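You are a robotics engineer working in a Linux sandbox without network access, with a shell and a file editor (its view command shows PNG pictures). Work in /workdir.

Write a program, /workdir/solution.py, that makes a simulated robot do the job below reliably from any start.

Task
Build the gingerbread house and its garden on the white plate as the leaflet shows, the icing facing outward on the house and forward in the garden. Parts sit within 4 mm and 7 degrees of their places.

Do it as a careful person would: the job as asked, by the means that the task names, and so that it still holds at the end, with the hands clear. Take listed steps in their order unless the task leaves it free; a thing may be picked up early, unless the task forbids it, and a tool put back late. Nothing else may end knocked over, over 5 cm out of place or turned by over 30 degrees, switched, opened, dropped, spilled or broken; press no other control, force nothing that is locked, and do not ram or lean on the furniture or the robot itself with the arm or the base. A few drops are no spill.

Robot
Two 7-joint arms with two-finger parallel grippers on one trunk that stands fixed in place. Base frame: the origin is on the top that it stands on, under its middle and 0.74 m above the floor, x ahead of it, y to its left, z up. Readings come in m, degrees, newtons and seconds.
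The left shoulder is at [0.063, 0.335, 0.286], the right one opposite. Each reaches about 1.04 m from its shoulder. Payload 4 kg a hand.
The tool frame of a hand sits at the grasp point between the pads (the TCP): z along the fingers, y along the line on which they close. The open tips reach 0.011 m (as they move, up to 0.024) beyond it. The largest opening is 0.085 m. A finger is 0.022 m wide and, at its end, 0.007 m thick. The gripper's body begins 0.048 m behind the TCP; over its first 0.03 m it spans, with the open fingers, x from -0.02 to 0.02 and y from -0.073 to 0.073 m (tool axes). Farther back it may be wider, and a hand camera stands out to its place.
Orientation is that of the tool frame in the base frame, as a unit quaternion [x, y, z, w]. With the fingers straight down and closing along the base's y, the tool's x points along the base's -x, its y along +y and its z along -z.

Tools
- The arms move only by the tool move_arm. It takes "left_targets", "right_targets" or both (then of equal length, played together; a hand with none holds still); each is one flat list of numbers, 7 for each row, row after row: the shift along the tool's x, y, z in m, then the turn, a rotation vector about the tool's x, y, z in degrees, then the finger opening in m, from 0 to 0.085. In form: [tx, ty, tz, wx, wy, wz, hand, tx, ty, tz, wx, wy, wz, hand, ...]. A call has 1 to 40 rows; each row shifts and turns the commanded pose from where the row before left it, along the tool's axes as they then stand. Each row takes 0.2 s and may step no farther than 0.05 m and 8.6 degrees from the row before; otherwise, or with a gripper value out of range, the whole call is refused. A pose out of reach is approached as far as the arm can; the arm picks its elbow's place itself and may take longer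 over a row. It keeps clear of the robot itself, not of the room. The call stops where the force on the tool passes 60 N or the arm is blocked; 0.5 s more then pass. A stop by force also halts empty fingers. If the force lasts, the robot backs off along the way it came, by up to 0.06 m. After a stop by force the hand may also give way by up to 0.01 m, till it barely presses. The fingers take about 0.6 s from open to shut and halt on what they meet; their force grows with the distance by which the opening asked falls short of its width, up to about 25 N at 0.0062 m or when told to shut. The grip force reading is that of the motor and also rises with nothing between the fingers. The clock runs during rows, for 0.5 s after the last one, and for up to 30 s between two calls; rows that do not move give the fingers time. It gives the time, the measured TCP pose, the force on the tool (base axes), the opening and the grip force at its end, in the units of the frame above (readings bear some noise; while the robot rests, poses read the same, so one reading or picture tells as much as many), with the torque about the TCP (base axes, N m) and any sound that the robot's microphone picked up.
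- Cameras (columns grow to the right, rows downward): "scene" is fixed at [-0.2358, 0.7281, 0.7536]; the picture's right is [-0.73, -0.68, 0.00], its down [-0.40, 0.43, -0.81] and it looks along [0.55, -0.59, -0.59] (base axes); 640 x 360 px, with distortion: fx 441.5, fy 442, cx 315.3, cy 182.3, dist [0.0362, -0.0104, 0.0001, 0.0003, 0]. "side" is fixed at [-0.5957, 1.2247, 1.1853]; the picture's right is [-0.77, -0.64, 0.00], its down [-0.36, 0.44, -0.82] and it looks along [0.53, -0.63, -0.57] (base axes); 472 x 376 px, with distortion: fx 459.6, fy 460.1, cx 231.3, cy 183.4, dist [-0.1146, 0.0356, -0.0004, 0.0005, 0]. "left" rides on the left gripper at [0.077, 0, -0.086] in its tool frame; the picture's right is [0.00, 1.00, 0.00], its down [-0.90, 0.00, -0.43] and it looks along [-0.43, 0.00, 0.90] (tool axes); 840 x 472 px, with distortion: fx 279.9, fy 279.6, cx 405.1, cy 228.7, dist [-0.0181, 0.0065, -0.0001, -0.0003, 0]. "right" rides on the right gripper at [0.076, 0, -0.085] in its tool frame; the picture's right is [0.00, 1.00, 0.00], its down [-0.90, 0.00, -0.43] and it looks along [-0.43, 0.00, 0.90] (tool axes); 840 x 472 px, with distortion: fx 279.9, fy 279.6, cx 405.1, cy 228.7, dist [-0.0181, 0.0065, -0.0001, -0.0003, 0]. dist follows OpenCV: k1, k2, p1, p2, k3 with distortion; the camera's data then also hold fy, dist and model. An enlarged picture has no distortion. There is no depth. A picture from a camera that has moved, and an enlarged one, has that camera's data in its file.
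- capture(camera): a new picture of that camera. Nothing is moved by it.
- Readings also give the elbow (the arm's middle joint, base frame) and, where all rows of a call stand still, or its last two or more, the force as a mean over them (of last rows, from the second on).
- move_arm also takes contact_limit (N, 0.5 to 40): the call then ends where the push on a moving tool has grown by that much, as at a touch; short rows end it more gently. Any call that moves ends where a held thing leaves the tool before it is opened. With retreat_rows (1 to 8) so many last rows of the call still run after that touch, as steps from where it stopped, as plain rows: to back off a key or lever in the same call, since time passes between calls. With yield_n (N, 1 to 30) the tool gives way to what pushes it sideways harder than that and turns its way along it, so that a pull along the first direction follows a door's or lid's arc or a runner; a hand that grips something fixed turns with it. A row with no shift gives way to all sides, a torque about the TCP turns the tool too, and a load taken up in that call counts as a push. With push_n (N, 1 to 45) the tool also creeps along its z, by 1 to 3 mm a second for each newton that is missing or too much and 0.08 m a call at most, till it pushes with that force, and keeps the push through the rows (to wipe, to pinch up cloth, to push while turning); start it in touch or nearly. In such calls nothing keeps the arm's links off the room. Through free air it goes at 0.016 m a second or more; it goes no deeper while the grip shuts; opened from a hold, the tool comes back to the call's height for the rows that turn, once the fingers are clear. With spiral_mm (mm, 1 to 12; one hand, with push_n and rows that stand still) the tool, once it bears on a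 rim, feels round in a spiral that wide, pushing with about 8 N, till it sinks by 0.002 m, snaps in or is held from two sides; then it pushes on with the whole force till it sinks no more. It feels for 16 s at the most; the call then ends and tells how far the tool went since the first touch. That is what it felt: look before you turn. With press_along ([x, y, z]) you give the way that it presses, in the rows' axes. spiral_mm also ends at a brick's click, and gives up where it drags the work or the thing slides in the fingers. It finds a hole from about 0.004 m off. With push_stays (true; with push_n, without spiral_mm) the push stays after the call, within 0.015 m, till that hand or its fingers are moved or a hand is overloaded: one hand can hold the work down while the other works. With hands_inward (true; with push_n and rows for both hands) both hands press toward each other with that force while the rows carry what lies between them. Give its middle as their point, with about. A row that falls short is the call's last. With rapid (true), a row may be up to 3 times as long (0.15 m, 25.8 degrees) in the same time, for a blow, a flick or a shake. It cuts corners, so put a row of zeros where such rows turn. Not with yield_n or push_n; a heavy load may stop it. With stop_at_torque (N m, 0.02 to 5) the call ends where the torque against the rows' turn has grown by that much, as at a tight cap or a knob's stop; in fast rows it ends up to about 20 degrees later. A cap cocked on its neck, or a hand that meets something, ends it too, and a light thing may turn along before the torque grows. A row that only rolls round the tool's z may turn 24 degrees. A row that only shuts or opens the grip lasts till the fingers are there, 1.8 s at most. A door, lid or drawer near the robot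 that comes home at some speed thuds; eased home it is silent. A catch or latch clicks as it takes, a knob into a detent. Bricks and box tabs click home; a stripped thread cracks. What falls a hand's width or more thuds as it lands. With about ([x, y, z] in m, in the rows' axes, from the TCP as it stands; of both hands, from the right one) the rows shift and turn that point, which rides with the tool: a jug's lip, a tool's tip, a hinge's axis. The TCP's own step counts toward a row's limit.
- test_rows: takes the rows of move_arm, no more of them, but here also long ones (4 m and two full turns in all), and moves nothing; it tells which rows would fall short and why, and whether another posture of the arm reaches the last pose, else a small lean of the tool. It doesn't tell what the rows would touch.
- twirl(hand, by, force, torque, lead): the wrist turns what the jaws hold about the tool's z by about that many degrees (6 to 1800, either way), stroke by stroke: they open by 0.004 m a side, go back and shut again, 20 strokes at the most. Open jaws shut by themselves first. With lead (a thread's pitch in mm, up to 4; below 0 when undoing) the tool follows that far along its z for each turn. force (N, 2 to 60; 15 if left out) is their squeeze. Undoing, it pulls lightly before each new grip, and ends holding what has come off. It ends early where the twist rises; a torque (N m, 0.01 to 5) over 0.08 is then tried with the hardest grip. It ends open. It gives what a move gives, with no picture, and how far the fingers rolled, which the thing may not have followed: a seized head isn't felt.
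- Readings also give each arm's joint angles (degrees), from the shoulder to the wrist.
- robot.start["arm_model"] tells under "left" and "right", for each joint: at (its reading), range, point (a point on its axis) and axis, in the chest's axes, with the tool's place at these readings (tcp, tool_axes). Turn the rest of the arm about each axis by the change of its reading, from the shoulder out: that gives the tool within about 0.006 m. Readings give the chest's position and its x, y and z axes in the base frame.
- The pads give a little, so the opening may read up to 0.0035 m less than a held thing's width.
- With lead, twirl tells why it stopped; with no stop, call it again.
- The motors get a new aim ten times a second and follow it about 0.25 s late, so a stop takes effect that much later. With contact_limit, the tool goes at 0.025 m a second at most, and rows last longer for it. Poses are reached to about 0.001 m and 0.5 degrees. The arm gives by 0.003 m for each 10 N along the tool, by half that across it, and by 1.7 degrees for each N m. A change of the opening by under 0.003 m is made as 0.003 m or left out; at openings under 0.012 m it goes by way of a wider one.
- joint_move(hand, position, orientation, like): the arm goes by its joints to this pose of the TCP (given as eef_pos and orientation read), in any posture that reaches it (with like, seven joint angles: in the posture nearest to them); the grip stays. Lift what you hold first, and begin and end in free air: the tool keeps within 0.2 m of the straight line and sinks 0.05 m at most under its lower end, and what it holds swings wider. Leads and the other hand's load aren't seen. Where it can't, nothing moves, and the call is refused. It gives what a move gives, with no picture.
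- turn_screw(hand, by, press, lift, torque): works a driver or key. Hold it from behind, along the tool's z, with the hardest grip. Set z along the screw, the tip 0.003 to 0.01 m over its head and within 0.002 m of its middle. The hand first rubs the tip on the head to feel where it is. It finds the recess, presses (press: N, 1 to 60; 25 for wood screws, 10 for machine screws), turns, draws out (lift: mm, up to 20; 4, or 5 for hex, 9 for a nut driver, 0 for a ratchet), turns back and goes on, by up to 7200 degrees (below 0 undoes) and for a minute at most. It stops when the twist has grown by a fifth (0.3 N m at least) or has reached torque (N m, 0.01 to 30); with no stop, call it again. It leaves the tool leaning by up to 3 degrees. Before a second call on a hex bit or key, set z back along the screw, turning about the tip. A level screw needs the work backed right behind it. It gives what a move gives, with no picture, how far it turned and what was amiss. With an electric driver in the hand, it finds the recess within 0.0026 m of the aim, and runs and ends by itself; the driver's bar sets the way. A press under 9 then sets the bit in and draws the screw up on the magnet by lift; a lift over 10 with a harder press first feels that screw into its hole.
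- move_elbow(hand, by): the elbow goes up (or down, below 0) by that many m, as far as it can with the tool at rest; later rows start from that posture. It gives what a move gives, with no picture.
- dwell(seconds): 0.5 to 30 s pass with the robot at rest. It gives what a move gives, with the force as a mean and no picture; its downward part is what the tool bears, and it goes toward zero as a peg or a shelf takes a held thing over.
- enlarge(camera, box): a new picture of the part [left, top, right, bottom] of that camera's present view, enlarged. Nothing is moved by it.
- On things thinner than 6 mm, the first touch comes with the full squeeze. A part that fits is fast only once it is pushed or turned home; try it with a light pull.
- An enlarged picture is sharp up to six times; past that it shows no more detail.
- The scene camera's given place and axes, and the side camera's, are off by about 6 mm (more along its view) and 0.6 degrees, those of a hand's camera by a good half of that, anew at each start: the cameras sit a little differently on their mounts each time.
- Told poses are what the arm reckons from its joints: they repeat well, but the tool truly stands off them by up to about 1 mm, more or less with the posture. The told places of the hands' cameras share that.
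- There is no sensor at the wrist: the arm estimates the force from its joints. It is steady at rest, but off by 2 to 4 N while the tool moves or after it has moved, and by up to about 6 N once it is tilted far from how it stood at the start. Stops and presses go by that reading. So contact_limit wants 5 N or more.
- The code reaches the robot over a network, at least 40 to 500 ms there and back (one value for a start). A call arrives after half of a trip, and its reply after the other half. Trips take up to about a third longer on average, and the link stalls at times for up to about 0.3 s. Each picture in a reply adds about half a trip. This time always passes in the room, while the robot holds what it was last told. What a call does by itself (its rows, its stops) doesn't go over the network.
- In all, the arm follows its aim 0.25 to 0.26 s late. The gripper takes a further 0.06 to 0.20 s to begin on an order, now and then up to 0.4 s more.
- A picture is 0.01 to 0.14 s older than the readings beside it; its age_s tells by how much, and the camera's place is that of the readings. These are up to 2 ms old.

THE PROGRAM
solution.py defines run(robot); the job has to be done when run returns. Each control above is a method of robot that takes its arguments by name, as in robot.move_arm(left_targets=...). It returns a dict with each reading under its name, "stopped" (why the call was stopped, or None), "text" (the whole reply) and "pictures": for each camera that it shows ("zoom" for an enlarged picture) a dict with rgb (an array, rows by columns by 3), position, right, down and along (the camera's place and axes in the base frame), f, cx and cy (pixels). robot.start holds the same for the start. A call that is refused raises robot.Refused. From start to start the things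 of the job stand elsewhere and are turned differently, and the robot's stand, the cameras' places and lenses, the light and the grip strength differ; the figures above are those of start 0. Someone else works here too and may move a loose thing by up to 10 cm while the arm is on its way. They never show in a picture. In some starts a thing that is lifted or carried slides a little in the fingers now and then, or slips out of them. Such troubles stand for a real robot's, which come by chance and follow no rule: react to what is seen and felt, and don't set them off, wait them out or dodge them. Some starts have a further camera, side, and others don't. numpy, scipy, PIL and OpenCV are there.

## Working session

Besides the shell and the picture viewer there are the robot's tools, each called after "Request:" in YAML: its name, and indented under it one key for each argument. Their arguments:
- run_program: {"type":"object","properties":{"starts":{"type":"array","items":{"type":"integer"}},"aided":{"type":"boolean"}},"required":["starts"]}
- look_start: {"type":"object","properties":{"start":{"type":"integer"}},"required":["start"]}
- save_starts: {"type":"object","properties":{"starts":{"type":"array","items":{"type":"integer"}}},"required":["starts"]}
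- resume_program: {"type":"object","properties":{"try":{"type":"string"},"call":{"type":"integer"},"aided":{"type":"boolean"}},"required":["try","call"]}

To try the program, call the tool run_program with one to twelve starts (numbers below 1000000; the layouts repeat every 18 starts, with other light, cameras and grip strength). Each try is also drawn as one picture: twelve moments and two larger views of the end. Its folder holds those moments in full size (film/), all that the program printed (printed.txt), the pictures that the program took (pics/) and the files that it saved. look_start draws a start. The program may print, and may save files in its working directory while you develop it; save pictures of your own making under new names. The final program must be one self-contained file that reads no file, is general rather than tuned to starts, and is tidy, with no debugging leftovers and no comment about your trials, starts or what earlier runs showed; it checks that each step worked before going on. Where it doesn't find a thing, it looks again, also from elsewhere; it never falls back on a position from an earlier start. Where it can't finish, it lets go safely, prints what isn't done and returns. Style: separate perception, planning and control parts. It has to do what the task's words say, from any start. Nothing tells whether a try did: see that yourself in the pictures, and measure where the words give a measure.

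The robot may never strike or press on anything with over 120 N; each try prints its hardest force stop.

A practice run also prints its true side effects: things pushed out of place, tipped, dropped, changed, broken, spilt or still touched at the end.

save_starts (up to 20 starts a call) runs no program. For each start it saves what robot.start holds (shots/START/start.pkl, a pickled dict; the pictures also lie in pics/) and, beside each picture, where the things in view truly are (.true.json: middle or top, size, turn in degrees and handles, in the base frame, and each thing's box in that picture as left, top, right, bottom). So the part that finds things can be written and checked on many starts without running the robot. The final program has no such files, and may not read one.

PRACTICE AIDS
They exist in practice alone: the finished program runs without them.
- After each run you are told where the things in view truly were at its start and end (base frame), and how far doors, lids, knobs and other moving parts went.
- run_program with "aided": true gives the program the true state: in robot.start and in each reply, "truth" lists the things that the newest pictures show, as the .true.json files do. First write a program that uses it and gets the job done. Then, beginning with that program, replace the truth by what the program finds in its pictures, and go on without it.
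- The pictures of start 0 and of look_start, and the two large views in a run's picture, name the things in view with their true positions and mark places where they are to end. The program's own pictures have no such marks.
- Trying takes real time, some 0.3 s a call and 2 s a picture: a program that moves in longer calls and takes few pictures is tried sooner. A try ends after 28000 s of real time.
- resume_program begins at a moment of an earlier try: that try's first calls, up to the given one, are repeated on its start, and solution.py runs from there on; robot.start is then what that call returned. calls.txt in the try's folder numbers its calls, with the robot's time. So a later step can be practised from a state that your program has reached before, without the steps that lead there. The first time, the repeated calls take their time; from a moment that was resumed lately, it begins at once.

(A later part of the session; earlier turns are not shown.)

View /workdir/runs/037_start156/film.png

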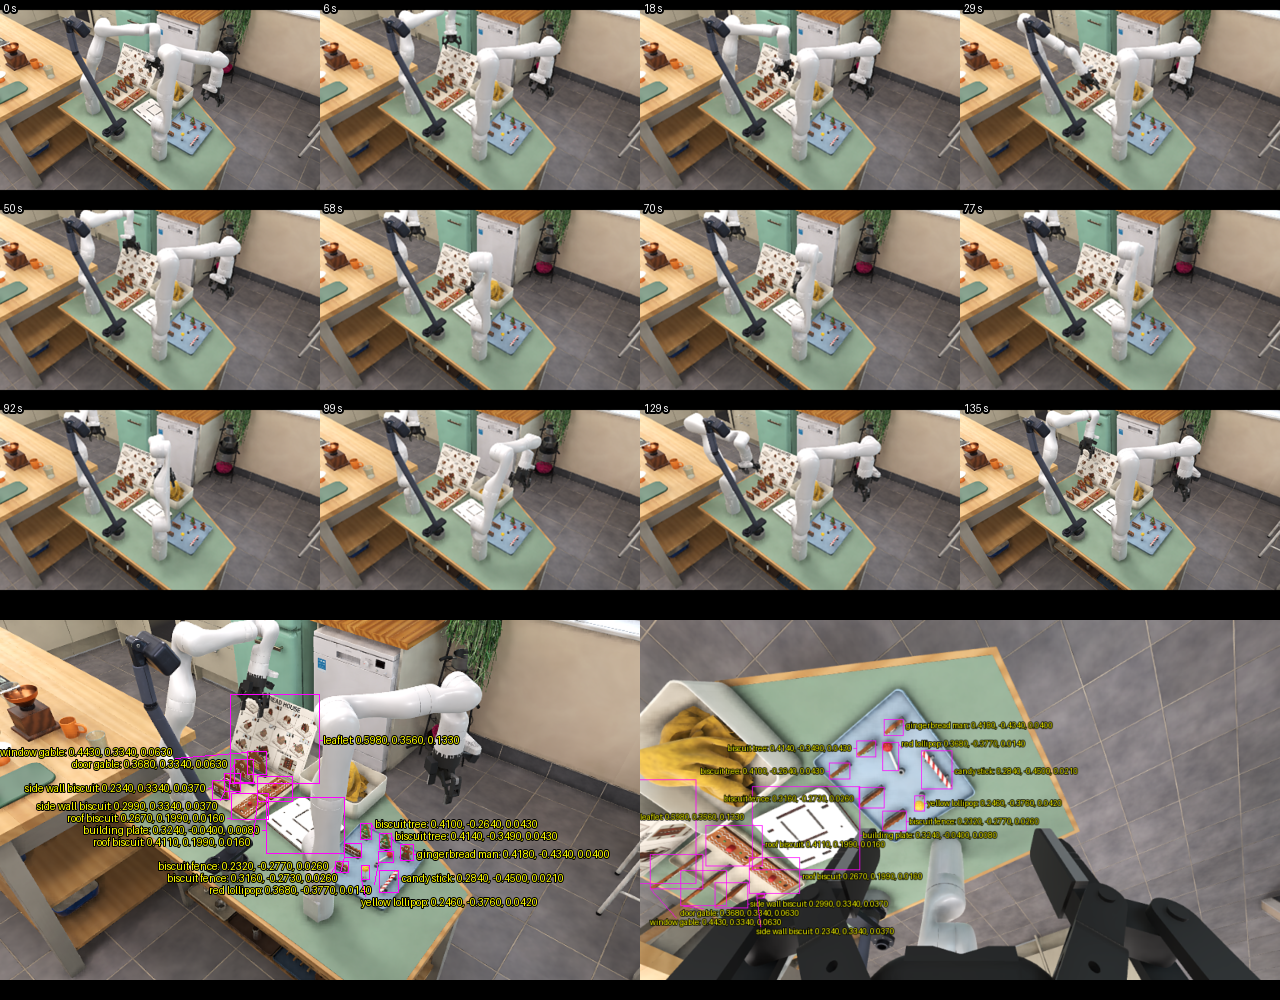

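```bash
cd /workdir; cat src/s3_perception.py
```

```text
# ==================================================================================================
# Perception
# ==================================================================================================

GOOD_FIT = 0.5
TONE_STEPS = {"top to side": (3.0, -3.0, 1.2), "side to base": (-2.5, 2.5, 0.0)}


def leeway(x, y, z, roll, pitch, yaw):
    """How far a pose may be off, from millimetres and degrees."""
    return np.r_[np.array([x, y, z]) * MM, np.radians([roll, pitch, yaw])] + 1e-7


AT_REST = leeway(8, 8, 0.1, 0.01, 0.01, 8)


class View:
    """An undistorted picture with its camera's pose and the known bodies that block its sight."""

    def __init__(self, picture, correction=np.eye(4), blockers=NO_BALLS):
        u, _, v = np.linalg.svd(np.column_stack([picture["right"], picture["down"], picture["along"]]))
        self.told = make_pose(u @ v, picture["position"])
        self.pose = self.told @ correction
        self.f, self.middle = picture["f"], np.array([picture["cx"], picture["cy"]])
        self.rgb = np.asarray(picture["rgb"], np.float32)
        self.blockers, self.biscuits = blockers, NO_BALLS
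        self.maps = colour_maps(self.rgb)

    def among(self, parts, blockers=NO_BALLS):
        """This view with other things in it that may hide what is looked for, or be mistaken for it."""
        view = copy.copy(self)
        bodies = join_balls([blockers] + [part.balls for part in parts]) + [0, 0, 0, MM]
        view.blockers = join_balls([self.blockers, bodies])
        view.biscuits = join_balls([part.balls for part in parts if part.shape in (ROOF, *UPRIGHT_BISCUITS)])
        return view

    @property
    def eye(self):
        return self.pose[:3, 3]

    def project(self, points):
        local = transform(inverse(self.pose), points)
        return self.f * local[..., :2] / np.maximum(local[..., 2:], 1e-3) + self.middle

    def pixel_size(self, points):
        return np.maximum(dot(points - self.eye, self.pose[:3, 2]), 0.01) / self.f

    def sample(self, image, points):
        """The image's values at a table of points; not a number outside the picture."""
        pixels = self.project(points).astype(np.float32)
        return cv2.remap(image, pixels, None, cv2.INTER_LINEAR, borderValue=(np.nan,) * 4)

    def shows(self, points):
        pixels = self.project(points)
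        inside = np.all((pixels > 4) & (pixels < np.array(self.rgb.shape[1::-1]) - 5), axis=1)
        return inside & ~hidden(points, self.eye, self.blockers)


def colour_maps(rgb):
    """How much each pixel looks like each of the kit's colours, whatever the brightness."""
    smooth = cv2.GaussianBlur(rgb, (0, 0), 0.8)
    red, green, blue = np.moveaxis(np.log(np.maximum(smooth - 0.6 * np.percentile(smooth, 0.3), 0) + 6), 2, 0)
    a, b = red - green, green - blue
    maps = {
        "brown": ramp(a, 0.25, 0.4) * ramp(b, 0.1, 0.22) * ramp(b - a, 0.35, 0.2) * ramp(a - b, 0.7, 0.5),
        "red": ramp(a - b, 0.4, 0.7) * ramp(b, -0.35, -0.2),
        "yellow": ramp(b - a, 0.35, 0.6) * ramp(a, -0.15, 0.0),
        "green": ramp(-a, 0.3, 0.5) * ramp(b, 0.2, 0.4),
        "white": smooth.min(2),
        "tone": np.log(cv2.GaussianBlur(rgb, (0, 0), 1.5) + 10),
    }
    maps["biscuit"] = np.maximum(maps["brown"], maps["green"])
    pale = ramp(np.hypot(a, b), 0.3, 0.15)
    surroundings = cv2.medianBlur(maps["white"].astype(np.uint8), 41) + 1.0
    maps["pale"] = (pale * ramp(maps["white"] / surroundings, 1.1, 1.3)).astype(np.float32)
    maps["striped"] = np.maximum(maps["red"], maps["pale"])
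    maps["striped"] = cv2.morphologyEx(maps["striped"], cv2.MORPH_CLOSE, np.ones((3, 3)))
    filled = np.max([maps[name] for name in ("biscuit", "red", "yellow")], axis=0)
    maps["solid"] = cv2.morphologyEx(filled, cv2.MORPH_CLOSE, np.ones((5, 5)))
    return maps


# ---- Fitting a shape to the edges in pictures ----

@dataclass
class Edges:
    """Silhouette points of a shape in one view, and how far out along their normals the edges lie."""
    points: np.ndarray
    normals: np.ndarray
    offsets: np.ndarray
    pixel: np.ndarray
    expected: int

    def matches(self):
        return int(np.sum(np.abs(self.offsets) < 0.35 * MM + self.pixel))


def step_strength(view, colour, ladder):
    """For each rung of each ladder of points, how clearly the colour ends there."""
    def either_side(values):
        return (values[:, :-6] + values[:, 1:-5]) / 2, (values[:, 5:-1] + values[:, 6:]) / 2

    if colour == "stick":
        inner, outer = either_side(view.sample(view.maps["tone"], ladder))
        change = np.abs(inner - outer).max(2)
        return 0.35 * np.sqrt(change / 0.06) * ramp(np.ptp(inner, axis=2), 0.35, 0.25)
    if colour in TONE_STEPS:
        inner, outer = either_side(view.sample(view.maps["tone"], ladder))
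        return (inner - outer) @ TONE_STEPS[colour]
    inner, outer = either_side(view.sample(view.maps[colour], ladder))
    if colour == "white":
        return 1.6 * (inner - outer) / (np.fmax.reduce(inner, axis=1, keepdims=True) + 1)
    return inner - outer


def find_edges(view, colour, points, normals, reach):
    """Offsets along the normals at which the colour ends; not a number where it doesn't."""
    def ladder(steps):
        return points[:, None] + (steps * pixel[:, None])[..., None] * normals[:, None]

    pixel = view.pixel_size(points)
    rungs = int(np.clip(np.ceil(reach / np.median(pixel)), 2, 80))
    steps = np.arange(-rungs - 4, rungs + 5)
    strength = np.nan_to_num(step_strength(view, colour, ladder(steps)))
    best = np.argmax(strength - 0.3 * np.abs(steps[3:-3]) / rungs * strength.max(1, keepdims=True), axis=1)
    found = strength[np.arange(len(points)), best] > 0.35
    offsets = steps[3:-3][best].astype(float)
    for _ in range(2):
        rgb = view.sample(view.rgb, ladder(offsets[:, None] + np.arange(-4, 5)))
        inner, outer = rgb[:, :2].mean(1, keepdims=True), rgb[:, -2:].mean(1, keepdims=True)
        share = dot(rgb[:, 2:-2] - outer, inner - outer) / (dot(inner - outer, inner - outer) + 1)
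        offsets += np.nan_to_num(np.clip(share, 0, 1).sum(1) - 2.5)
    return np.where(found, offsets * pixel, np.nan)


def trace(view, shape, pose, reach):
    points, normals, offsets = [np.zeros((0, 3))], [np.zeros((0, 3))], [np.zeros(0)]
    for colour, local_points, local_normals in shape.contours(transform(inverse(pose), view.eye)):
        where, outward = transform(pose, local_points), local_normals @ pose[:3, :3].T
        seen = view.shows(where)
        if colour == "biscuit":
            seen &= ~hidden(where + MM * outward, view.eye, view.biscuits, behind=0.3)
        if seen.any():
            points.append(where[seen])
            normals.append(outward[seen])
            offsets.append(find_edges(view, colour, where[seen], outward[seen], reach))
    points, normals, offsets = map(np.concatenate, (points, normals, offsets))
    found = np.isfinite(offsets)
    return Edges(points[found], normals[found], offsets[found], view.pixel_size(points[found]), len(points))


def levers(edges, frame):
    """How the edges move along their normals for a small step expressed in a frame."""
    axes = frame[:3, :3]
    return np.hstack([edges.normals @ axes, np.cross(edges.points - frame[:3, 3], edges.normals) @ axes])


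def robust_step(traces, jacobians, so_far, spread, reach):
    """The step that best explains the offsets, given a prior; each view's edges may swell a little."""
    pixel = np.concatenate([edges.pixel for edges in traces])
    offsets = np.concatenate([edges.offsets for edges in traces]) / pixel
    swell = np.repeat(np.eye(len(traces)), [len(edges.pixel) for edges in traces], axis=0)
    design = np.hstack([np.vstack(jacobians) / pixel[:, None], swell])
    stiffness = np.r_[spread, np.full(len(traces), 0.2)] ** -2.0
    pull = -stiffness * np.r_[so_far, np.zeros(len(traces))]
    step = np.zeros(design.shape[1])
    for tolerance in (0.8, 0.5, 0.3, 0.2):
        scale = np.maximum(tolerance * reach / pixel, 0.6)
        weighted = design.T / (1 + ((offsets - design @ step) / scale) ** 2) ** 2
        step = np.linalg.solve(weighted @ design + np.diag(stiffness), weighted @ offsets + pull)
    return step[:len(spread)]


def narrowing(reach):
    return np.r_[reach, np.geomspace(reach, 0.8 * MM, 2 + int(np.log2(reach / (0.8 * MM)) * 1.3))]


@dataclass
class Fit:
    pose: np.ndarray
    traces: list

    @property
    def in_sight(self):
        return sum(edges.expected for edges in self.traces)

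    @property
    def quality(self):
        """The share of the silhouette in sight that lies on an edge."""
        return sum(edges.matches() for edges in self.traces) / max(self.in_sight, 20)


def fit(shape, guess, views, spread, reach, frame=None):
    """Fits a shape's pose to the views. The spread is about the frame: by default level, at its centre."""
    frame = shift(*transform(guess, shape.centre)) if frame is None else frame
    local, step = inverse(frame) @ guess, np.zeros(6)
    for window in narrowing(reach):
        traces = [trace(view, shape, frame @ nudge(step) @ local, window) for view in views]
        jacobians = [levers(edges, frame @ shift(*step[:3])) for edges in traces]
        step += robust_step(traces, jacobians, step, spread, window)
    return Fit(frame @ nudge(step) @ local, traces)


def best_of(fits):
    return max(fits, key=lambda found: found.quality)


def adjust(views, parts, part_spread, stand_spread, mount_spread=leeway(0, 0, 0, 0, 0, 0), hints=()):
    """Moves one camera's views and the parts until they agree; gives the error of its mount and the quality.

    Hints are the poses at which the views are tried first.
    """
    spread = np.r_[mount_spread, np.tile(stand_spread, len(views)), np.tile(part_spread, len(parts))]
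    steps, unknowns = np.zeros((len(spread) // 6, 6)), np.eye(len(spread) // 6)
    stands, guesses = [view.pose for view in views], [(shift(*part.centre), part.pose) for part in parts]
    for i, (view, hint) in enumerate(zip(views, hints), 1):
        steps[i], view.pose = step_of(inverse(view.pose) @ hint), hint
    for window in np.r_[narrowing(8 * MM), 0.8 * MM]:
        traces, jacobians = [], []
        for (i, view), (j, part) in itertools.product(enumerate(views, 1), enumerate(parts, 1 + len(views))):
            among = view.among([other for other in parts if other is not part], holder_balls(part))
            traces.append(trace(among, part.shape, part.pose, window))
            jacobians.append(np.kron(unknowns[j], levers(traces[-1], shift(*part.centre)))
                             - np.kron(unknowns[0] + unknowns[i], levers(traces[-1], view.pose)))
        steps += robust_step(traces, jacobians, steps.ravel(), spread, window).reshape(-1, 6)
        for view, stand, step in zip(views, stands, steps[1:]):
            view.pose = stand @ nudge(steps[0] + step)
        for part, (frame, guess), step in zip(parts, guesses, steps[1 + len(views):]):
            part.pose = frame @ nudge(step) @ inverse(frame) @ guess
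    return nudge(steps[0]), Fit(None, traces).quality


def calibrate(views, pose):
    """From a hand camera's views of the plate: the error of its mount, the plate's pose and the quality.

    As the views may disagree by more than a slot's width, the plate is first sought in each by itself.
    """
    plate, stand_spread = Part(PLATE, pose), leeway(0.3, 0.3, 0.3, 0.05, 0.05, 0.05)
    hints = [pose @ inverse(find_plate(view, pose[:3, 3], {}).pose) @ view.pose for view in views]
    error, quality = adjust(views, [plate], leeway(20, 20, 0.6, 0.05, 0.05, 10), stand_spread,
                            leeway(4, 4, 5, 0.4, 0.4, 0.4), hints)
    return error, plate.pose, quality


# ---- Searching for things ----

def find_plate(view, around, built):
    """The plate's pose from its pattern of dark slots, within 0.4 m of a point and with what is built on it."""
    pitch = 2.5 * MM
    xs, ys = (middle + np.arange(-160, 161) * pitch for middle in around[:2])
    above = view.sample(view.maps["white"], grid(xs, ys, [PLATE_TOP]).reshape(len(xs), len(ys), 3))
    above = cv2.GaussianBlur(np.log(np.nan_to_num(above, nan=np.nanmedian(above)) + 20), (0, 0), 0.8)
    inner, outer = (PLATE.rim[::2] + side * 3.5 * MM * PLATE.rim_normals[::2] for side in (-1, 1))
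    peaks = []
    for yaw in range(0, 360, 3):
        kernel = np.zeros((141, 141), np.float32)
        for points, weight in ((inner, 1), (outer, -1)):
            cells = np.round(transform(turn("z", yaw), points) / pitch).astype(int) + 70
            np.add.at(kernel, (cells[:, 0], cells[:, 1]), weight)
        score = cv2.filter2D(above, -1, kernel, borderType=cv2.BORDER_REPLICATE)
        i, j = np.unravel_index(np.argmax(score), score.shape)
        peaks.append((score[i, j], shift(xs[i], ys[j], PLATE_TOP) @ turn("z", yaw)))
    guesses = [pose for _, pose in sorted(peaks, key=lambda peak: -peak[0])[:6]]
    return best_of(fit(PLATE, guess, [view.among(parts_on(guess, built))], leeway(20, 20, 6, 0.5, 0.5, 5), 6 * MM)
                   for guess in guesses)


def register(view, plate, near):
    """The plate's pose as one view shows it, most exactly near a point; None if it is not there any more."""
    found = fit(PLATE, plate, [view], leeway(1.5, 1.5, 1, 0.15, 0.15, 0.4), 3 * MM, shift(*near[:2], PLATE_TOP))
    log('   plate q %.2f n %d' % (found.quality, found.in_sight), step6(inverse(plate) @ found.pose))  #DBG
    _D['plate_trace'] = found.traces[0]  #DBG
    if found.quality > (0.8 if found.in_sight < 30 else 0.5):
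        return found.pose
    return plate if found.in_sight < 60 else None


def parts_on(plate, built):
    return [Part(place.shape, plate @ pose) for place, pose in built.items()]


def levelled(pose, rests):
    """The pose with the height and the lean of the resting pose that is most like it."""
    rest = min(rests, key=lambda rest: length(rest[2] - pose[2]) + 20 * abs(rest[2, 3] - pose[2, 3]))
    turned = pose[:3, :3] @ rest[:3, :3].T
    yaw = np.degrees(np.arctan2(turned[1, 0] - turned[0, 1], turned[0, 0] + turned[1, 1]))
    return make_pose(turn("z", yaw)[:3, :3] @ rest[:3, :3], np.r_[pose[:2, 3], rest[2, 3]])


class Hull:
    """Level slices of the space over the table, marked where all views show a colour."""
    PITCH, RISE, CELLS = 2 * MM, 3 * MM, 171
    SEEN_AS = {"biscuit": "solid", "stick": "pale"}

    def __init__(self, views, around):
        self.views, self.slices = views, {}
        self.xs, self.ys = (middle + np.arange(-self.CELLS, self.CELLS + 1) * self.PITCH for middle in around[:2])

    def slice(self, colour, height):
        key = self.SEEN_AS.get(colour, colour), round(height / self.RISE)
        if key not in self.slices:
            points = grid(self.xs, self.ys, [key[1] * self.RISE]).reshape(len(self.xs), len(self.ys), 3)
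            seen = np.array([view.sample(view.maps[key[0]], points) for view in self.views])
            least = np.sort(seen, axis=0)[:2]
            self.slices[key] = np.nan_to_num(0.75 * least[0] + 0.25 * least[1])
        return self.slices[key]

    def candidates(self, shape, rest, count):
        """The poses, each a resting pose turned and shifted over the table, that suit the slices best."""
        probes = probes_of(shape, rest)
        anchor = probes[0][1]
        marked = self.slice(probes[0][0], anchor[2]) > 0.6
        cells = np.argwhere(marked[46:-46, 46:-46]) + 46
        yaws = np.arange(0, 360 if shape in LOLLIPOPS or shape.foot and rest[2, 2] < 0.5 else 180, 5)
        turns = np.array([turn("z", yaw)[:2, :2] for yaw in yaws])
        score = np.zeros((len(cells), len(yaws)), np.float32)
        for colour, point, weight in probes:
            offset = np.round(turns @ (point - anchor)[:2] / self.PITCH).astype(int)
            score += weight * self.slice(colour, point[2])[cells[:, :1] + offset[:, 0], cells[:, 1:] + offset[:, 1]]
        poses = []
        while len(poses) < count and score.size and score.max() > 0.35:
            i, j = np.unravel_index(np.argmax(score), score.shape)
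            where = shift(self.xs[cells[i, 0]], self.ys[cells[i, 1]])
            poses.append(where @ turn("z", yaws[j]) @ shift(-anchor[0], -anchor[1]) @ rest)
            score[np.linalg.norm(cells - cells[i], axis=1) * self.PITCH < 22 * MM] = 0
        return poses


def probes_of(shape, rest):
    """Weighted points that should, or should not, show a colour; the first is the most central."""
    probes = []
    floor = TRAY_FLOOR + HOLDER_HEIGHT if len(holder_balls(Part(shape, rest))) else -1.0
    around = np.array([direction(azimuth, 0) for azimuth in range(0, 360, 45)])
    for solid in shape.solids:
        balls = move_balls(rest, solid.balls())
        balls = balls[balls[:, 2] > floor]
        inner = balls[np.argsort(np.linalg.norm(balls[:, :3] - balls[:, :3].mean(0), axis=1)), :3]
        outer = (inner[:, None] + (balls[0, 3] + 6 * MM) * around).reshape(-1, 3)
        outer = outer[cKDTree(inner).query(outer)[0] > balls[0, 3] + 5 * MM]
        for points, weight in ((inner, 1.0), (outer, -0.7)):
            points = points[np.linspace(0, len(points) - 1, min(len(points), 50)).astype(int)]
            probes += [(solid.colour, point, weight / len(points) / len(shape.solids)) for point in points]
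    return probes


def resting_poses(shape):
    """The ways in which a part stands on its tray, or lies there, on the table or on the plate."""
    floors = [shift(z=height) for height in (TRAY_FLOOR, 0.0, PLATE_TOP)]
    if shape is ROOF:
        return [floor @ shift(z=SKIN) @ turn("x", -90) for floor in floors]
    if shape is CANDY:
        return [shift(z=height + CANDY_RADIUS) for height in (CANDY_RESTS, TRAY_FLOOR, 0.0)]
    if shape in LOLLIPOPS:
        return [floor @ shift(z=2.7 * MM) @ turn("y", 81.5) for floor in floors] + floors[:1]
    return floors[:1]


def holder_balls(part):
    """The holder or the slot that an upright part stands in."""
    if part.lies or part.shape in (ROOF, CANDY, PLATE):
        return NO_BALLS
    end, side = part.shape.foot + 1.5 * MM, 4.5 * MM
    points = grid(span(-end, end, 4 * MM), [-side, side], [3 * MM, HOLDER_HEIGHT - 3 * MM])
    return move_balls(part.pose, as_balls(points, 3 * MM))


def refit(part, views, others, reach=6 * MM, spread=AT_REST, frame=None):
    """Fits a part that is at rest near its known pose."""
    views = [view.among(others, holder_balls(part)) for view in views]
    return fit(part.shape, part.pose, views, spread, reach, frame)


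def refit_roof(pose, views, others, reach):
    """Fits a roof, also on the floors above its own: fingers that come down too far would break it."""
    raised = [levelled(pose, [rest]) for rest in resting_poses(ROOF) if rest[2, 3] > pose[2, 3] + 2 * MM]
    return best_of(refit(Part(ROOF, guess), views, others, reach) for guess in [pose, *raised])


def refit_built(place, pose, plate, views, others):
    """Fits a part that was last seen at a pose on the plate. That it has not moved gets the benefit of the doubt."""
    unmoved = refit(Part(place.shape, plate @ pose), views, others, 1.5 * MM, leeway(0.5, 0.5, 0.3, 0.5, 0.5, 0.5))
    if unmoved.quality > 0.8:
        return unmoved
    moved = best_of(refit(Part(place.shape, plate @ guess), views, others, 4 * MM, leeway(3, 3, 3, 3, 3, 3))
                    for guess in (pose, place.pose))
    return moved if moved.quality > unmoved.quality + 0.15 else unmoved


def face_colours(part, views, others, side):
    """The shares of a biscuit's face that are decorated, red and yellow; None if no view shows it well."""
    points = transform(part.pose, part.shape.solids[0].face(3.5 * MM, 1.5 * MM) + [0, side * SKIN, 0])
    samples = []
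    for view in views:
        seen = view.among(others, holder_balls(part) + [0, 0, 0, MM]).shows(points)
        if seen.mean() > 0.45 and angle_between(view.eye - part.centre, side * part.pose[:3, 1]) < 72:
            white, red, yellow, green = (view.sample(view.maps[name], points[None, seen])
                                         for name in ("white", "red", "yellow", "green"))
            iced = (white > 1.35 * np.percentile(white, 30) + 12) | (np.max([red, yellow, green], axis=0) > 0.6)
            samples.append([iced.mean(), np.mean(red > 0.6), np.mean(yellow > 0.6)])
    return np.mean(samples, axis=0) if samples else None


def identify(part, views, others):
    """Turns a biscuit's frame so that its icing is toward -y and tells the gables apart, if the views allow."""
    if part.shape not in UPRIGHT_BISCUITS:
        return part
    front, back = (face_colours(part, views, others, side) for side in (-1, 1))
    iced = [0.05 if face is None else face[0] for face in (front, back)]
    if abs(iced[0] - iced[1]) < 0.035:
        return None
    pose, face = (part.pose, front) if iced[0] > iced[1] else (part.pose @ turn("z", 180), back)
    if part.shape not in (WINDOW_GABLE, DOOR_GABLE):
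        return Part(part.shape, pose)
    if face is None or abs(face[1] - face[2]) < 0.015:
        return None
    return Part(DOOR_GABLE if face[1] > face[2] else WINDOW_GABLE, pose)


def has_stripes(part, views):
    """Whether a candy stick shows both red and white in every view that it is in."""
    axis = part.balls[None, :, :3]
    shares = [[np.mean(view.sample(view.maps[name], axis) > 0.4) for name in ("red", "pale")]
              for view in views if view.shows(axis[0]).all()]
    return bool(shares) and np.min(np.median(shares, axis=0)) > 0.12


def find_parts(views, around, wanted, known, least_quality=GOOD_FIT):
    """The parts of the wanted shapes that the views show, apart from those already known."""
    hull, proposals, parts = Hull(views, around), [], []
    for shape in dict.fromkeys(WINDOW_GABLE if shape is DOOR_GABLE else shape for shape in wanted):
        for rest in resting_poses(shape):
            proposals += [(shape, refit(Part(shape, pose), views, [], spread=leeway(8, 8, 1.2, 0.7, 0.7, 8)))
                          for pose in hull.candidates(shape, rest, 6)]
    for shape, alone in sorted(proposals, key=lambda proposal: -proposal[1].quality):
        part, others = Part(shape, levelled(alone.pose, resting_poses(shape))), [*known, *parts]
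        if alone.quality > 0.3 and not any(overlap(part, other) for other in others):
            found = refit(part, views, others, 3 * MM)
            part.pose = found.pose
            part.quality = found.quality  #DBG
            if found.quality > least_quality and found.in_sight > alone.in_sight / 2:
                parts += [part] * bool(shape is not CANDY or has_stripes(part, views))
    return parts


def reconcile(views, parts):
    """Sets views right by the parts in them: an arm's reckoning is off a little differently at each stand."""
    if parts:
        adjust(views, [copy.copy(part) for part in parts], AT_REST, leeway(1.5, 1.5, 1.5, 0.25, 0.25, 0.25))


def overlap(part, other):
    return np.mean(cKDTree(other.balls[:, :3]).query(part.balls[:, :3])[0] < 5 * MM) > 0.15


def find_clutter(views, part, others):
    """Holders and rests near a part that lies on a tray: all that every view shows in a colour unlike the floor's."""
    x, y, _ = part.centre
    points = grid(span(x - 0.07, x + 0.07, 2 * MM), span(y - 0.07, y + 0.07, 2 * MM), [TRAY_FLOOR + 10 * MM])
    own, unlike = part.balls + [0, 0, 0, 2 * MM], []
    for view in views:
        tones = view.sample(view.maps["tone"], points[None])[0]
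        tones[~view.among(others).shows(points) | hidden(points, view.eye, own, behind=0.03)] = np.nan
        tints = tones - tones.mean(1, keepdims=True)
        unlike.append(np.ptp(tints - np.nanmedian(tints, axis=0), axis=1))
    marked = (np.fmin.reduce(unlike) > 0.13) & (np.isfinite(unlike).sum(0) > 1)
    return as_balls(points[marked] + 2 * MM * UP, 2.5 * MM)
```

```bash
cd /workdir; cat dev/lib.py; cat dev/t_cal2.py; cat dev/dry.py; uptime -s; cat src/s1_geometry.py
```

```text
import glob, pickle, sys, time, os
log=noted=keep=report_parts=lambda *a,**k:None
_D={}
step6=lambda T:step_of(T)*[1e3,1e3,1e3,57.3,57.3,57.3]
_d=os.path.dirname(os.path.abspath(__file__))+'/../src/'
for _f in sorted(glob.glob(_d+'s[0-9]*.py')): exec(compile(open(_f).read(),_f,'exec'))
np.set_printoptions(suppress=True,precision=2,linewidth=170)
def load(f): return pickle.load(open(f,'rb'))
DATA=sorted(glob.glob('/workdir/runs/01[12]_*'))
def truth(d,name): return [t for t in load(d+'/overw.pkl')['truth'] if t['name']==name]
def draw(view,items,scale=1,reach=0.001,blockers=None):
    im=cv2.resize(view.rgb.astype(np.uint8)[...,::-1],None,fx=scale,fy=scale,interpolation=cv2.INTER_CUBIC).copy()
    px=lambda P:np.round(((view.project(P)+.5)*scale-.5)*16).astype(int)
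    for shape,pose in items:
        for c,p,n in shape.contours(transform(inverse(pose),view.eye)):
            if len(p):
                for u in px(transform(pose,p)): cv2.circle(im,tuple(int(v) for v in np.clip(u,-1e6,1e6)),12,(255,0,255),-1,cv2.LINE_AA,4)
        e=trace(view,shape,pose,reach)
        for u in px(e.points+e.offsets[:,None]*e.normals): cv2.circle(im,tuple(int(v) for v in u),12,(255,255,0),-1,cv2.LINE_AA,4)
    return im
sys.path.insert(0,'/workdir/dev')
from mont import mont
def yaw_of(T): return np.degrees(np.arctan2(T[1,0],T[0,0]))
SH={p.shape.name:p.shape for p in ALL_PLACES}
def kept(f):
    d=load(f); rgb=cv2.imdecode(d['png'],1); T=d['told']
    v=View(dict(rgb=rgb,right=T[:3,0],down=T[:3,1],along=T[:3,2],position=T[:3,3],f=d['f'],cx=d['middle'][0],cy=d['middle'][1]),blockers=d['blockers']); v.pose=d['pose']
    v.items=[(SH[n],p) for n,p in d['items']]; v.truth=d['truth']; return v
import sys,json,glob,re,time; sys.path.insert(0,'/workdir/dev')
from lib import *
from t_cal import pic
for d in sys.argv[1:]:
    ns=sorted(int(f.split('/')[-1][:3]) for f in glob.glob(d+'/pics/0*_zoom.json'))[:9]
    t0=time.time(); f=find_plate(View(pic(d,ns[0])),PLATE_SPOTS[0],{}); g=levelled(f.pose,[shift(z=PLATE_TOP)])
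    out=[]
    for grp in (ns[1:5],ns[5:9]):
        if d.endswith('141') and grp[0]>30: continue
        e,p,q=calibrate([View(pic(d,n)) for n in grp],g)
        pl=Part(PLATE,g); e0,q0=adjust([View(pic(d,n)) for n in grp],[pl],leeway(20,20,.6,.05,.05,10),leeway(.3,.3,.3,.05,.05,.05),leeway(4,4,5,.4,.4,.4))
        out.append('q %.3f (old %.3f) p %s e %s diff %.2f'%(q,q0,p[:3,3]/MM,step6(e)[:3],abs(step6(inverse(e0)@e)).max()))
    print(d[-3:],' | '.join(out),flush=True)
import lib, sys
from lib import *
G=vars(lib)
SH={p.shape.name:p.shape for p in ALL_PLACES}
class Fake:
    class Refused(Exception): pass
    def __init__(s,k):
        s.start=load(f'/workdir/shots/{k}/start.pkl'); s.kin={a:Kinematics(s.start,a) for a in ('left','right')}
        s.q={a:np.radians(s.start[a+'_joint angles']) for a in s.kin}; s.T={a:s.kin[a].tool for a in s.kin}; s.g={a:.085 for a in s.kin}; s.t=0; s.calls=0; s.pics=0
    def reply(s):
        r=dict(stopped=None,time=s.t,text=''); s.calls+=1
        for a in s.kin:
            r.update({a+'_eef_pos':s.T[a][:3,3],a+'_orientation':Rotation.from_matrix(s.T[a][:3,:3]).as_quat(),a+'_joint angles':np.degrees(s.q[a]),a+'_ft_force':[0,0,0],a+'_finger_gap':s.g[a],a+'_gripper_force':5})
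        return r
    def joint_move(s,hand,position,orientation,like):
        q=np.radians(like); s.t+=np.degrees(np.abs(q-s.q[hand]).max())/20+1; s.q[hand]=q; s.T[hand]=make_pose(Rotation.from_quat(orientation).as_matrix(),position); return s.reply()
    def move_arm(s,left_targets=None,right_targets=None,**kw):
        a='left' if left_targets else 'right'; rows=np.reshape(left_targets or right_targets,(-1,7)); assert len(rows)<=40,len(rows)
        for r in rows: s.T[a]=s.T[a]@nudge(np.r_[r[:3],np.radians(r[3:6])]); s.g[a]=r[6]
        q,m=s.kin[a].solve(s.T[a][None]); 
        if m[0]<0: print('  !margin',a,m)
        s.q[a]=q[0]; s.t+=.2*len(rows)+.8; return s.reply()
    def enlarge(s,camera,box): s.pics+=1; return dict(pictures=dict(zoom=s.start['pictures'][camera]))
class F:
    def __init__(s,p): s.pose=p; s.quality=1; s.in_sight=100; s.traces=[Edges(*[np.zeros(0)]*4,0)]
verbose='-v' in sys.argv
for k in [int(a) for a in sys.argv[1:] if a!='-v'] or range(18):
    plate,ps=load('/workdir/dev/parts.pkl')[k]; r=Fake(k); out=[]
    def log(*a):
        if verbose: print('%.0f'%r.t,*a)
        elif str(a[0]).startswith('=='): out.append(a[0].split()[1][:2]+a[0].split()[-3][0].upper()+a[0].split()[-1])
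        elif a[0]=='  watcher': out.append('(%.0f,%.0f)'%(np.linalg.norm(a[2])*100,90-angle_between(a[2],UP)) if a[1] else '(NONE)')
        elif a[0] in('staging','TROUBLE','REOPEN','END'): out.append(' '.join(str(np.round(x,1)) if isinstance(x,float) else str(x) for x in a))
        elif a[0]=='cal' and a[2]<4: out.append('cal%s%d'%(a[1],a[2]))
    nop=lambda *a,**k:None
    def fp(views,spot,wanted,known,least=None):
        if least: return []
        if len(views)<3: out.append('survey%d'%len(views))
        got=[(n,p) for n,p in ps if np.abs(p[:2,3]-spot[:2]).max()<.25]
        ps[:]=[x for x in ps if not any(x is g or x[1] is g[1] for g in got)]
        return [Part(SH[n],levelled(p,resting_poses(SH[n]))) for n,p in got]
    G.update(log=log,keep=nop,noted=nop,begin=nop,report_parts=nop,save_state=nop,step6=step_of,colour_maps=nop,
        restore=nop,give_up=lambda s:True,find_clutter=lambda *a:NO_BALLS,find_plate=lambda v,s,b:F(plate),calibrate=lambda v,p:(np.eye(4),p,1),reconcile=nop,find_parts=fp,identify=lambda p,v,o:p,fit=lambda s,g,*a,**k:F(g))
    G['print']=nop; t0=time.time(); run(r)
    print(k,' '.join(out),'| sim %.0f calls %d pics %d cpu %.0f'%(r.t,r.calls,r.pics,time.time()-t0),flush=True)
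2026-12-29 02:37:51
"""Builds the gingerbread house and its garden on the white plate, as the leaflet shows.

One arm carries each part while the other watches it from the side. The part is measured against
the plate in both hand cameras, lowered into its place by feel, released and then checked.

Sections: geometry, the kit, perception, planning, control, the job.
Lengths are in metres, poses are 4 x 4 matrices and angles are in degrees unless noted.
"""
import copy
import itertools
from collections import Counter
from dataclasses import dataclass, field

import cv2
import numpy as np
from scipy.spatial import cKDTree
from scipy.spatial.transform import Rotation

MM = 0.001
UP = np.array([0.0, 0.0, 1.0])
NO_BALLS = np.zeros((0, 4))


# ==================================================================================================
# Geometry
# ==================================================================================================

def make_pose(rotation, position):
    pose = np.eye(4)
    pose[:3, :3] = rotation
    pose[:3, 3] = position
    return pose


def shift(x=0.0, y=0.0, z=0.0):
    return make_pose(np.eye(3), (x, y, z))


def turn(axis, degrees):
    return make_pose(Rotation.from_euler(axis, degrees, degrees=True).as_matrix(), 0.0)


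def shifted(poses, offsets):
    """One pose or a stack of poses, shifted along the base's axes."""
    poses = np.array(poses)
    poses[..., :3, 3] += offsets
    return poses


def nudge(step):
    """The pose given by a shift and a rotation vector in radians."""
    return make_pose(Rotation.from_rotvec(step[3:6]).as_matrix(), step[:3])


def step_of(pose):
    return np.r_[pose[:3, 3], Rotation.from_matrix(pose[:3, :3]).as_rotvec()]


def squared(pose):
    """The pose turned about its parent frame's origin until their y axes are parallel; for small angles."""
    return nudge(np.r_[0, 0, 0, np.cross(pose[:3, 1] * np.sign(pose[1, 1]), [0, 1, 0])]) @ pose


def inverse(pose):
    return np.linalg.inv(pose)


def transform(pose, points):
    return np.asarray(points) @ pose[:3, :3].T + pose[:3, 3]


def unit(vectors):
    return vectors / (np.linalg.norm(vectors, axis=-1, keepdims=True) + 1e-12)


def dot(a, b):
    return np.sum(a * b, axis=-1)


def length(vectors):
    return np.linalg.norm(vectors, axis=-1)


def angle_between(a, b):
    return np.degrees(np.arccos(np.clip(dot(unit(a), unit(b)), -1.0, 1.0)))


def direction(azimuth, elevation):
    az, el = np.radians(azimuth), np.radians(elevation)
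    return np.array([np.cos(el) * np.cos(az), np.cos(el) * np.sin(az), np.sin(el)])


def grid(*axes):
    return np.stack(np.meshgrid(*axes, indexing="ij"), -1).reshape(-1, len(axes))


def span(low, high, pitch):
    """Values from low to high that lie at most a pitch apart."""
    return np.linspace(low, high, int(np.ceil((high - low) / pitch - 1e-6)) + 1)


def ramp(values, low, high):
    return np.clip((values - low) / (high - low), 0.0, 1.0)


def as_balls(points, radius):
    """Bodies are handled as rows of balls: x, y, z and radius."""
    points = np.reshape(points, (-1, 3))
    return np.column_stack([points, np.broadcast_to(radius, len(points))])


def move_balls(poses, balls):
    """The balls as they stand at one pose, or at each of a stack of poses."""
    centres = balls[:, :3] @ np.swapaxes(poses[..., :3, :3], -1, -2) + poses[..., None, :3, 3]
    return np.concatenate([centres, np.broadcast_to(balls[:, 3:], centres.shape[:-1] + (1,))], axis=-1)


def join_balls(groups):
    return np.vstack([NO_BALLS, *groups])


def hidden(points, eye, balls, behind=0.0):
    """Which points have one of the balls between themselves and the eye, or up to so far behind them."""
    rays, centres = points - eye, balls[:, :3] - eye
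    along = unit(rays) @ centres.T
    nearest = np.clip(along, 0.0, length(rays)[:, None] + behind)
    return np.any(dot(centres, centres) - 2 * along * nearest + nearest ** 2 < balls[:, 3] ** 2, axis=1)
```

```bash
cd /workdir; sed -n 1,256p src/s4_planning.py
```

```text
# ==================================================================================================
# Planning
# ==================================================================================================

FINGER_TIP = 24 * MM
WIDE_OPEN = 85 * MM
OPEN_BY = 9 * MM
BACK_OFF = 45 * MM
HEADROOM = 0.14
REST = np.radians([-35, 5, 0, 80, 0, 95, 0])
MAST = as_balls([(0, 0, 0.02), (0, 0, 0.08), (0, 0, 0.13)], 0.062)
MAST = join_balls([MAST, as_balls([(-0.45 * rise, 0, 0.14 + rise) for rise in span(0.03, 0.7, 0.04)], 0.04)])


# ---- The arms ----

def hand_balls(opening):
    """The gripper, its camera and the wrist, in the tool's frame."""
    half, tip = opening / MM / 2, FINGER_TIP / MM - 13 * (max(opening - 10 * MM, 0) / (75 * MM)) ** 2
    links = np.linspace((half + 14, tip - 40), (55 + half / 5, -62), 5).tolist() + [(46, -74), (32, -85)]
    finger = [(x, half + 3.5, tip - back, 3.5) for x in (-7.8, -2.6, 2.6, 7.8) for back in (3.2, 9)]
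    finger += [(x, half + 8, tip - back, 6) for x in (-5.5, 5.5) for back in (12, 20, 28, 35)]
    finger += [(x, y, z, 10) for x in (-8, 8) for y, z in links]
    body = [(0, 0, -72, 24), (0, 0, -105, 40), (0, 0, -135, 40), (-38, 0, -101, 26), (84, 0, -98, 27),
            (55, 0, -118, 24), (55, -18, -180, 34), (55, 18, -180, 34)]
    body += [(0, 0, z, 50) for z in (-180, -225, -270, -310)]
    return np.array(finger + [(x, -y, z, r) for x, y, z, r in finger] + body) * MM


class Kinematics:
    """One arm's joints, from the robot's own model of it. Joint angles are in radians here."""

    def __init__(self, start, side):
        model = start["arm_model"][side]
        chest = make_pose(np.array(start["chest axes"]).T, start["chest position"])
        self.zero, self.limits = np.radians(model["at"]), np.radians(model["range"])
        self.limits[3, 0] = np.radians(12)
        self.axes = unit(np.array(model["axis"]) @ chest[:3, :3].T)
        self.points = transform(chest, model["point"])
        self.tool = make_pose(Rotation.from_quat(start[side + "_orientation"]).as_matrix(), start[side + "_eef_pos"])
        self.shoulder = self.points[1]
        self.upper_arm, self.forearm = (np.linalg.norm(self.points[i + 2] - self.points[i]) for i in (1, 3))
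        self.wrist_to_tool = np.linalg.norm(self.tool[:3, 3] - self.points[5])
        self.column = as_balls([(*self.shoulder[:2], z) for z in span(0.0, self.shoulder[2], 0.05)], 0.053)

    def forward(self, joints):
        """Tool poses, and the joints' points and axes, for a stack of postures."""
        chain, points, axes = np.tile(np.eye(4), (len(joints), 1, 1)), [], []
        for point, axis, angles in zip(self.points, self.axes, (joints - self.zero).T):
            points.append(chain[:, :3, :3] @ point + chain[:, :3, 3])
            axes.append(chain[:, :3, :3] @ axis)
            link = np.tile(np.eye(4), (len(joints), 1, 1))
            link[:, :3, :3] = Rotation.from_rotvec(angles[:, None] * axis).as_matrix()
            link[:, :3, 3] = point - link[:, :3, :3] @ point
            chain = chain @ link
        return chain @ self.tool, np.stack(points, 1), np.stack(axes, 1)

    def solve(self, tools):
        """Elbow-up postures for a stack of tool poses, and their degrees to the nearest joint limit."""
        def angle_about(axis, first, second):
            return np.arctan2(dot(np.cross(first, second), axis), dot(first, second))

        wrist = tools[:, :3, 3] - self.wrist_to_tool * tools[:, :3, 2]
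        reach, a, b = wrist - self.shoulder, self.upper_arm, self.forearm
        far = np.clip(np.linalg.norm(reach, axis=1), 0.15, a + b - 0.004)
        joints = np.zeros((len(tools), 7))
        joints[:, 0] = np.sign(self.axes[0, 2]) * np.arctan2(reach[:, 1], reach[:, 0])
        joints[:, 1] = np.radians(angle_between(reach, UP)) - np.arccos((a * a + far * far - b * b) / (2 * a * far))
        joints[:, 3] = np.pi - np.arccos((a * a + b * b - far * far) / (2 * a * b))
        for _ in range(3):
            _, points, axes = self.forward(joints)
            rates = np.cross(axes[:, [0, 1, 3]], points[:, 5:6] - points[:, [0, 1, 3]])
            normal = rates @ rates.transpose(0, 2, 1) + 1e-5 * np.eye(3)
            step = np.linalg.solve(normal, rates @ (wrist - points[:, 5])[..., None])
            joints[:, [0, 1, 3]] += np.clip(step[..., 0], -0.4, 0.4)
        reached, points, axes = self.forward(joints)
        hinge = unit(np.cross(reached[:, :3, 2], tools[:, :3, 2]))
        joints[:, 4] = angle_about(axes[:, 4], axes[:, 5], hinge)
        joints[:, 5] = angle_about(hinge, reached[:, :3, 2], tools[:, :3, 2])
        flipped = np.abs(joints[:, 4]) > np.radians(125)
        joints[flipped, 4] -= np.pi * np.sign(joints[flipped, 4])
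        joints[flipped, 5] *= -1
        reached, _, axes = self.forward(joints)
        joints[:, 6] = angle_about(axes[:, 6], reached[:, :3, 0], tools[:, :3, 0])
        miss = np.linalg.norm(self.forward(joints)[0][:, :3, 3] - tools[:, :3, 3], axis=1)
        margin = np.degrees(np.minimum(joints - self.limits[:, 0], self.limits[:, 1] - joints).min(1))
        margin = np.minimum(margin, np.degrees(np.abs(joints[:, 5])) - 10)
        return joints, np.where(miss < 4 * MM, margin, -90.0)

    def body(self, joints, in_tool):
        """For a stack of postures, the balls that ride on the tool followed by those of the links."""
        tools, points, _ = self.forward(joints)
        shoulder, elbow, wrist = points[:, 1], points[:, 3], points[:, 5]
        links = np.concatenate([np.linspace(shoulder, elbow, 9)[2:], np.linspace(elbow, wrist, 7)[1:]])
        links = np.concatenate([links, np.full(links.shape[:2] + (1,), 0.055)], axis=2).transpose(1, 0, 2)
        return np.concatenate([move_balls(tools, in_tool), links], axis=1)


# ---- What is in the way ----

class Obstacles:
    """What one arm has to keep clear of. Beyond the far edge of the work, unknown things may stand."""
    FAR = 40 * MM

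    def __init__(self, balls, column, far_edge, floor=TRAY_FLOOR):
        fine = balls[:, 3] < 9 * MM
        self.fine, self.coarse = balls[fine], balls[~fine]
        self.column, self.far_edge, self.floor = column, far_edge, floor
        self.tree = cKDTree(self.fine[:, :3])

    def gap(self, bodies):
        """The least distance of each body in a stack from the known obstacles and from the trays."""
        def against(balls, others):
            these, those = balls[..., :3], others[:, :3]
            squares = dot(these, these)[..., None] - 2 * these @ those.T + dot(those, those)
            return (np.sqrt(np.maximum(squares, 0)) - others[:, 3] - balls[..., 3:]).min((1, 2))

        slim = bodies[0, :, 3] < 9 * MM
        over_floor = bodies[..., 2] - bodies[..., 3] - np.where(slim, self.floor, 25 * MM)
        distance, nearest = self.tree.query(bodies[..., :3], distance_upper_bound=0.07)
        to_fine = distance - np.r_[self.fine[:, 3], 0.0][nearest] - bodies[..., 3]
        on_hand = bodies[:, ~slim & (bodies[0, :, 3] < 0.054)]
        gaps = [over_floor.min(1), to_fine.min(1), against(bodies, self.coarse), against(on_hand, self.column)]
        return np.minimum(np.min(gaps, axis=0), self.FAR)

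    def height(self, bodies, near_floor=HEADROOM):
        """How far each body stays above anything that could stand unnoticed on the table."""
        beyond = bodies[..., 0] + bodies[..., 3] - self.far_edge
        floor = np.where(beyond > 0, HEADROOM + 0.15 * ramp(beyond, 0.08, 0.17), near_floor)
        return (bodies[..., 2] - bodies[..., 3] - floor).min(1)

    def room(self, bodies):
        """The clearance for free motion, which stays above the work."""
        return np.minimum(self.gap(bodies) - 20 * MM, self.height(bodies))


class World:
    """What is known of the table. Each arm keeps its own pose of the plate, as the two differ slightly."""

    def __init__(self, arms):
        self.arms, self.plates = arms, {}
        self.loose, self.built = [], {}
        self.clutter, self.vacant = NO_BALLS, []
        self.far_edge = 0.4
        self.failed = []

    def other(self, arm):
        return self.arms[1 - self.arms.index(arm)]

    def parts(self, arm, but=None):
        return [part for part in self.loose if part is not but] + parts_on(self.plates.get(arm), self.built)

    def open_places(self):
        """The empty places of the first step of the leaflet that has any."""
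        steps = ([place for place in step if place not in self.built] for step in LEAFLET)
        return next(filter(None, steps), [])

    def lacking(self):
        """The shapes that are still needed but are neither in a hand nor known to lie anywhere."""
        at_hand = [part for part in self.loose + [arm.held for arm in self.arms] if part and part.sure]
        needed = Counter(place.shape for place in ALL_PLACES if place not in self.built)
        return list(needed - Counter(part.shape for part in at_hand))

    def adopt(self, arm, part):
        """Notes a part that has been found: as built if it sits in a place of its own, else as loose."""
        pose = inverse(self.plates[arm]) @ part.pose
        for place in ALL_PLACES:
            if place.shape is part.shape and part.sure and place not in self.built and place.holds(pose):
                self.built[place] = pose
                return
        self.loose.append(part)

    def obstacles(self, arm, but=None, other_postures=None):
        """All that an arm must avoid but one part; the other arm counts in the given postures or as it stands."""
        balls = [part.balls for part in self.parts(arm, but)]
        balls += [self.clutter, MAST, self.other(arm).balls(other_postures)]
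        floor = min(TRAY_FLOOR, np.min(but.balls[:, 2] - but.balls[:, 3])) if but else TRAY_FLOOR
        return Obstacles(join_balls(balls), arm.kinematics.column, self.far_edge, floor)


def plan_routes(kinematics, start, goal, in_tool, obstacles):
    """Lists of postures that lead from start to goal through free air by straight joint motion, simplest first."""
    def room(first, last):
        steps = np.linspace(first, last, 2 + int(np.degrees(np.abs(last - first).max()) / 3))
        return obstacles.room(kinematics.body(steps, in_tool)).min()

    needed = min(room(start, start), room(goal, goal), 0.0) - 6 * MM
    ends = kinematics.forward(np.array([start, goal]))[0]
    lifts = [kinematics.solve(shifted(ends, rise * UP)) for rise in (0.06, 0.14)]
    first, last = ([[]] + [[joints[i]] for joints, margin in lifts if margin[i] > 2] for i in (0, 1))
    rests = [np.r_[base, REST[1:6], roll] for base in (REST[0], start[0], goal[0]) for roll in (start[6], goal[6])]
    for middle in [[]] + [[posture] for posture in rests]:
        routes = ([start, *before, *middle, *after, goal] for before, after in itertools.product(first, last))
        free = (route for route in routes if all(room(a, b) >= needed for a, b in zip(route, route[1:])))
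        yield from itertools.islice(free, 1)


# ---- Views ----

def camera_pose(eye, target, roll=0.0, squint=0.0):
    """A hand camera's pose that has the target in the part of its picture which the fingers leave free."""
    along = unit(target - eye)
    right = unit(np.cross(UP, along))
    level = make_pose(np.column_stack([right, np.cross(along, right), along]), eye)
    return level @ turn("z", roll) @ turn("y", squint) @ turn("x", -14)


def eyes_near(target, azimuth, elevation, distance):
    """Camera places about a wished-for one, each with the cost of its departure."""
    return [(target + (distance + farther) * direction(azimuth + turned, min(elevation + raised, 86)),
             abs(turned) / 15 + raised / 8 + farther / 0.05)
            for turned in (0, -15, 15, -30, 30, -50, 50) for raised in (0, 8, 16) for farther in (0, 0.05, 0.1)]


def sight_share(part, eye, blockers=NO_BALLS, backdrop=NO_BALLS):
    """The share of a part's lower silhouette that an eye can see, and tell from what is behind it."""
    contours = part.shape.contours(transform(inverse(part.pose), eye))
    points = transform(part.pose, np.vstack([points for _, points, _ in contours]))
    points = points[points[:, 2] < part.balls[:, 2].min() + 35 * MM][::2]
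    lost = np.maximum(hidden(points, eye, blockers), 0.7 * hidden(points, eye, backdrop, behind=0.3))
    return np.sum(1.0 - lost) / max(len(points), 28 if part.shape in LOLLIPOPS else 20)


def eyes_beside(part, other_eye, blockers, backdrop):
    """Camera places that see a held part across another eye's line of sight."""
    foot = part.centre
    foot[2] = part.balls[:, 2].min() + 15 * MM
    other = unit((other_eye - foot) * [1, 1, 0])
    eyes = []
    for azimuth, elevation in itertools.product(range(0, 360, 15), (28, 38, 48, 58)):
        across = length(np.cross(other, direction(azimuth, 0)))
        if across > 0.55:
            way = direction(azimuth, elevation)
            share = sight_share(part, foot + 0.3 * way, blockers, backdrop)
            cost = 6 * (1 - across) + 8 * (1 - share) + elevation / 20
            eyes += [(foot + distance * way, cost + distance / 0.1) for distance in (0.26, 0.33, 0.4) if share > 0.25]
    return foot, eyes


def plan_views(arm, target, eyes, rolls, squints, obstacles):
    """The postures that give one of the views: best first, and last those to which the straight way is blocked."""
    def free(postures):
        return obstacles.room(arm.kinematics.body(postures, arm.in_tool())) > 0 if len(postures) else []

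    views = [(eye, roll, squint, cost + abs(squint) / 40)
             for (eye, cost), roll, squint in itertools.product(eyes, rolls, squints)]
    if not views:
        return
    tools = np.array([camera_pose(eye, target, roll, squint) for eye, roll, squint, _ in views]) @ inverse(arm.camera)
    joints, margin = arm.kinematics.solve(tools)
    costs = np.array([view[3] for view in views]) + np.degrees(np.abs(joints - arm.joints).max(1)) / 90
    joints, blocked = joints[margin > 5][np.argsort(costs[margin > 5])], []
    for batch in np.split(joints, range(40, len(joints), 40)):
        for posture in batch[free(batch)]:
            if free(np.linspace(arm.joints, posture, 8)[3:-1]).all():
                yield posture
```

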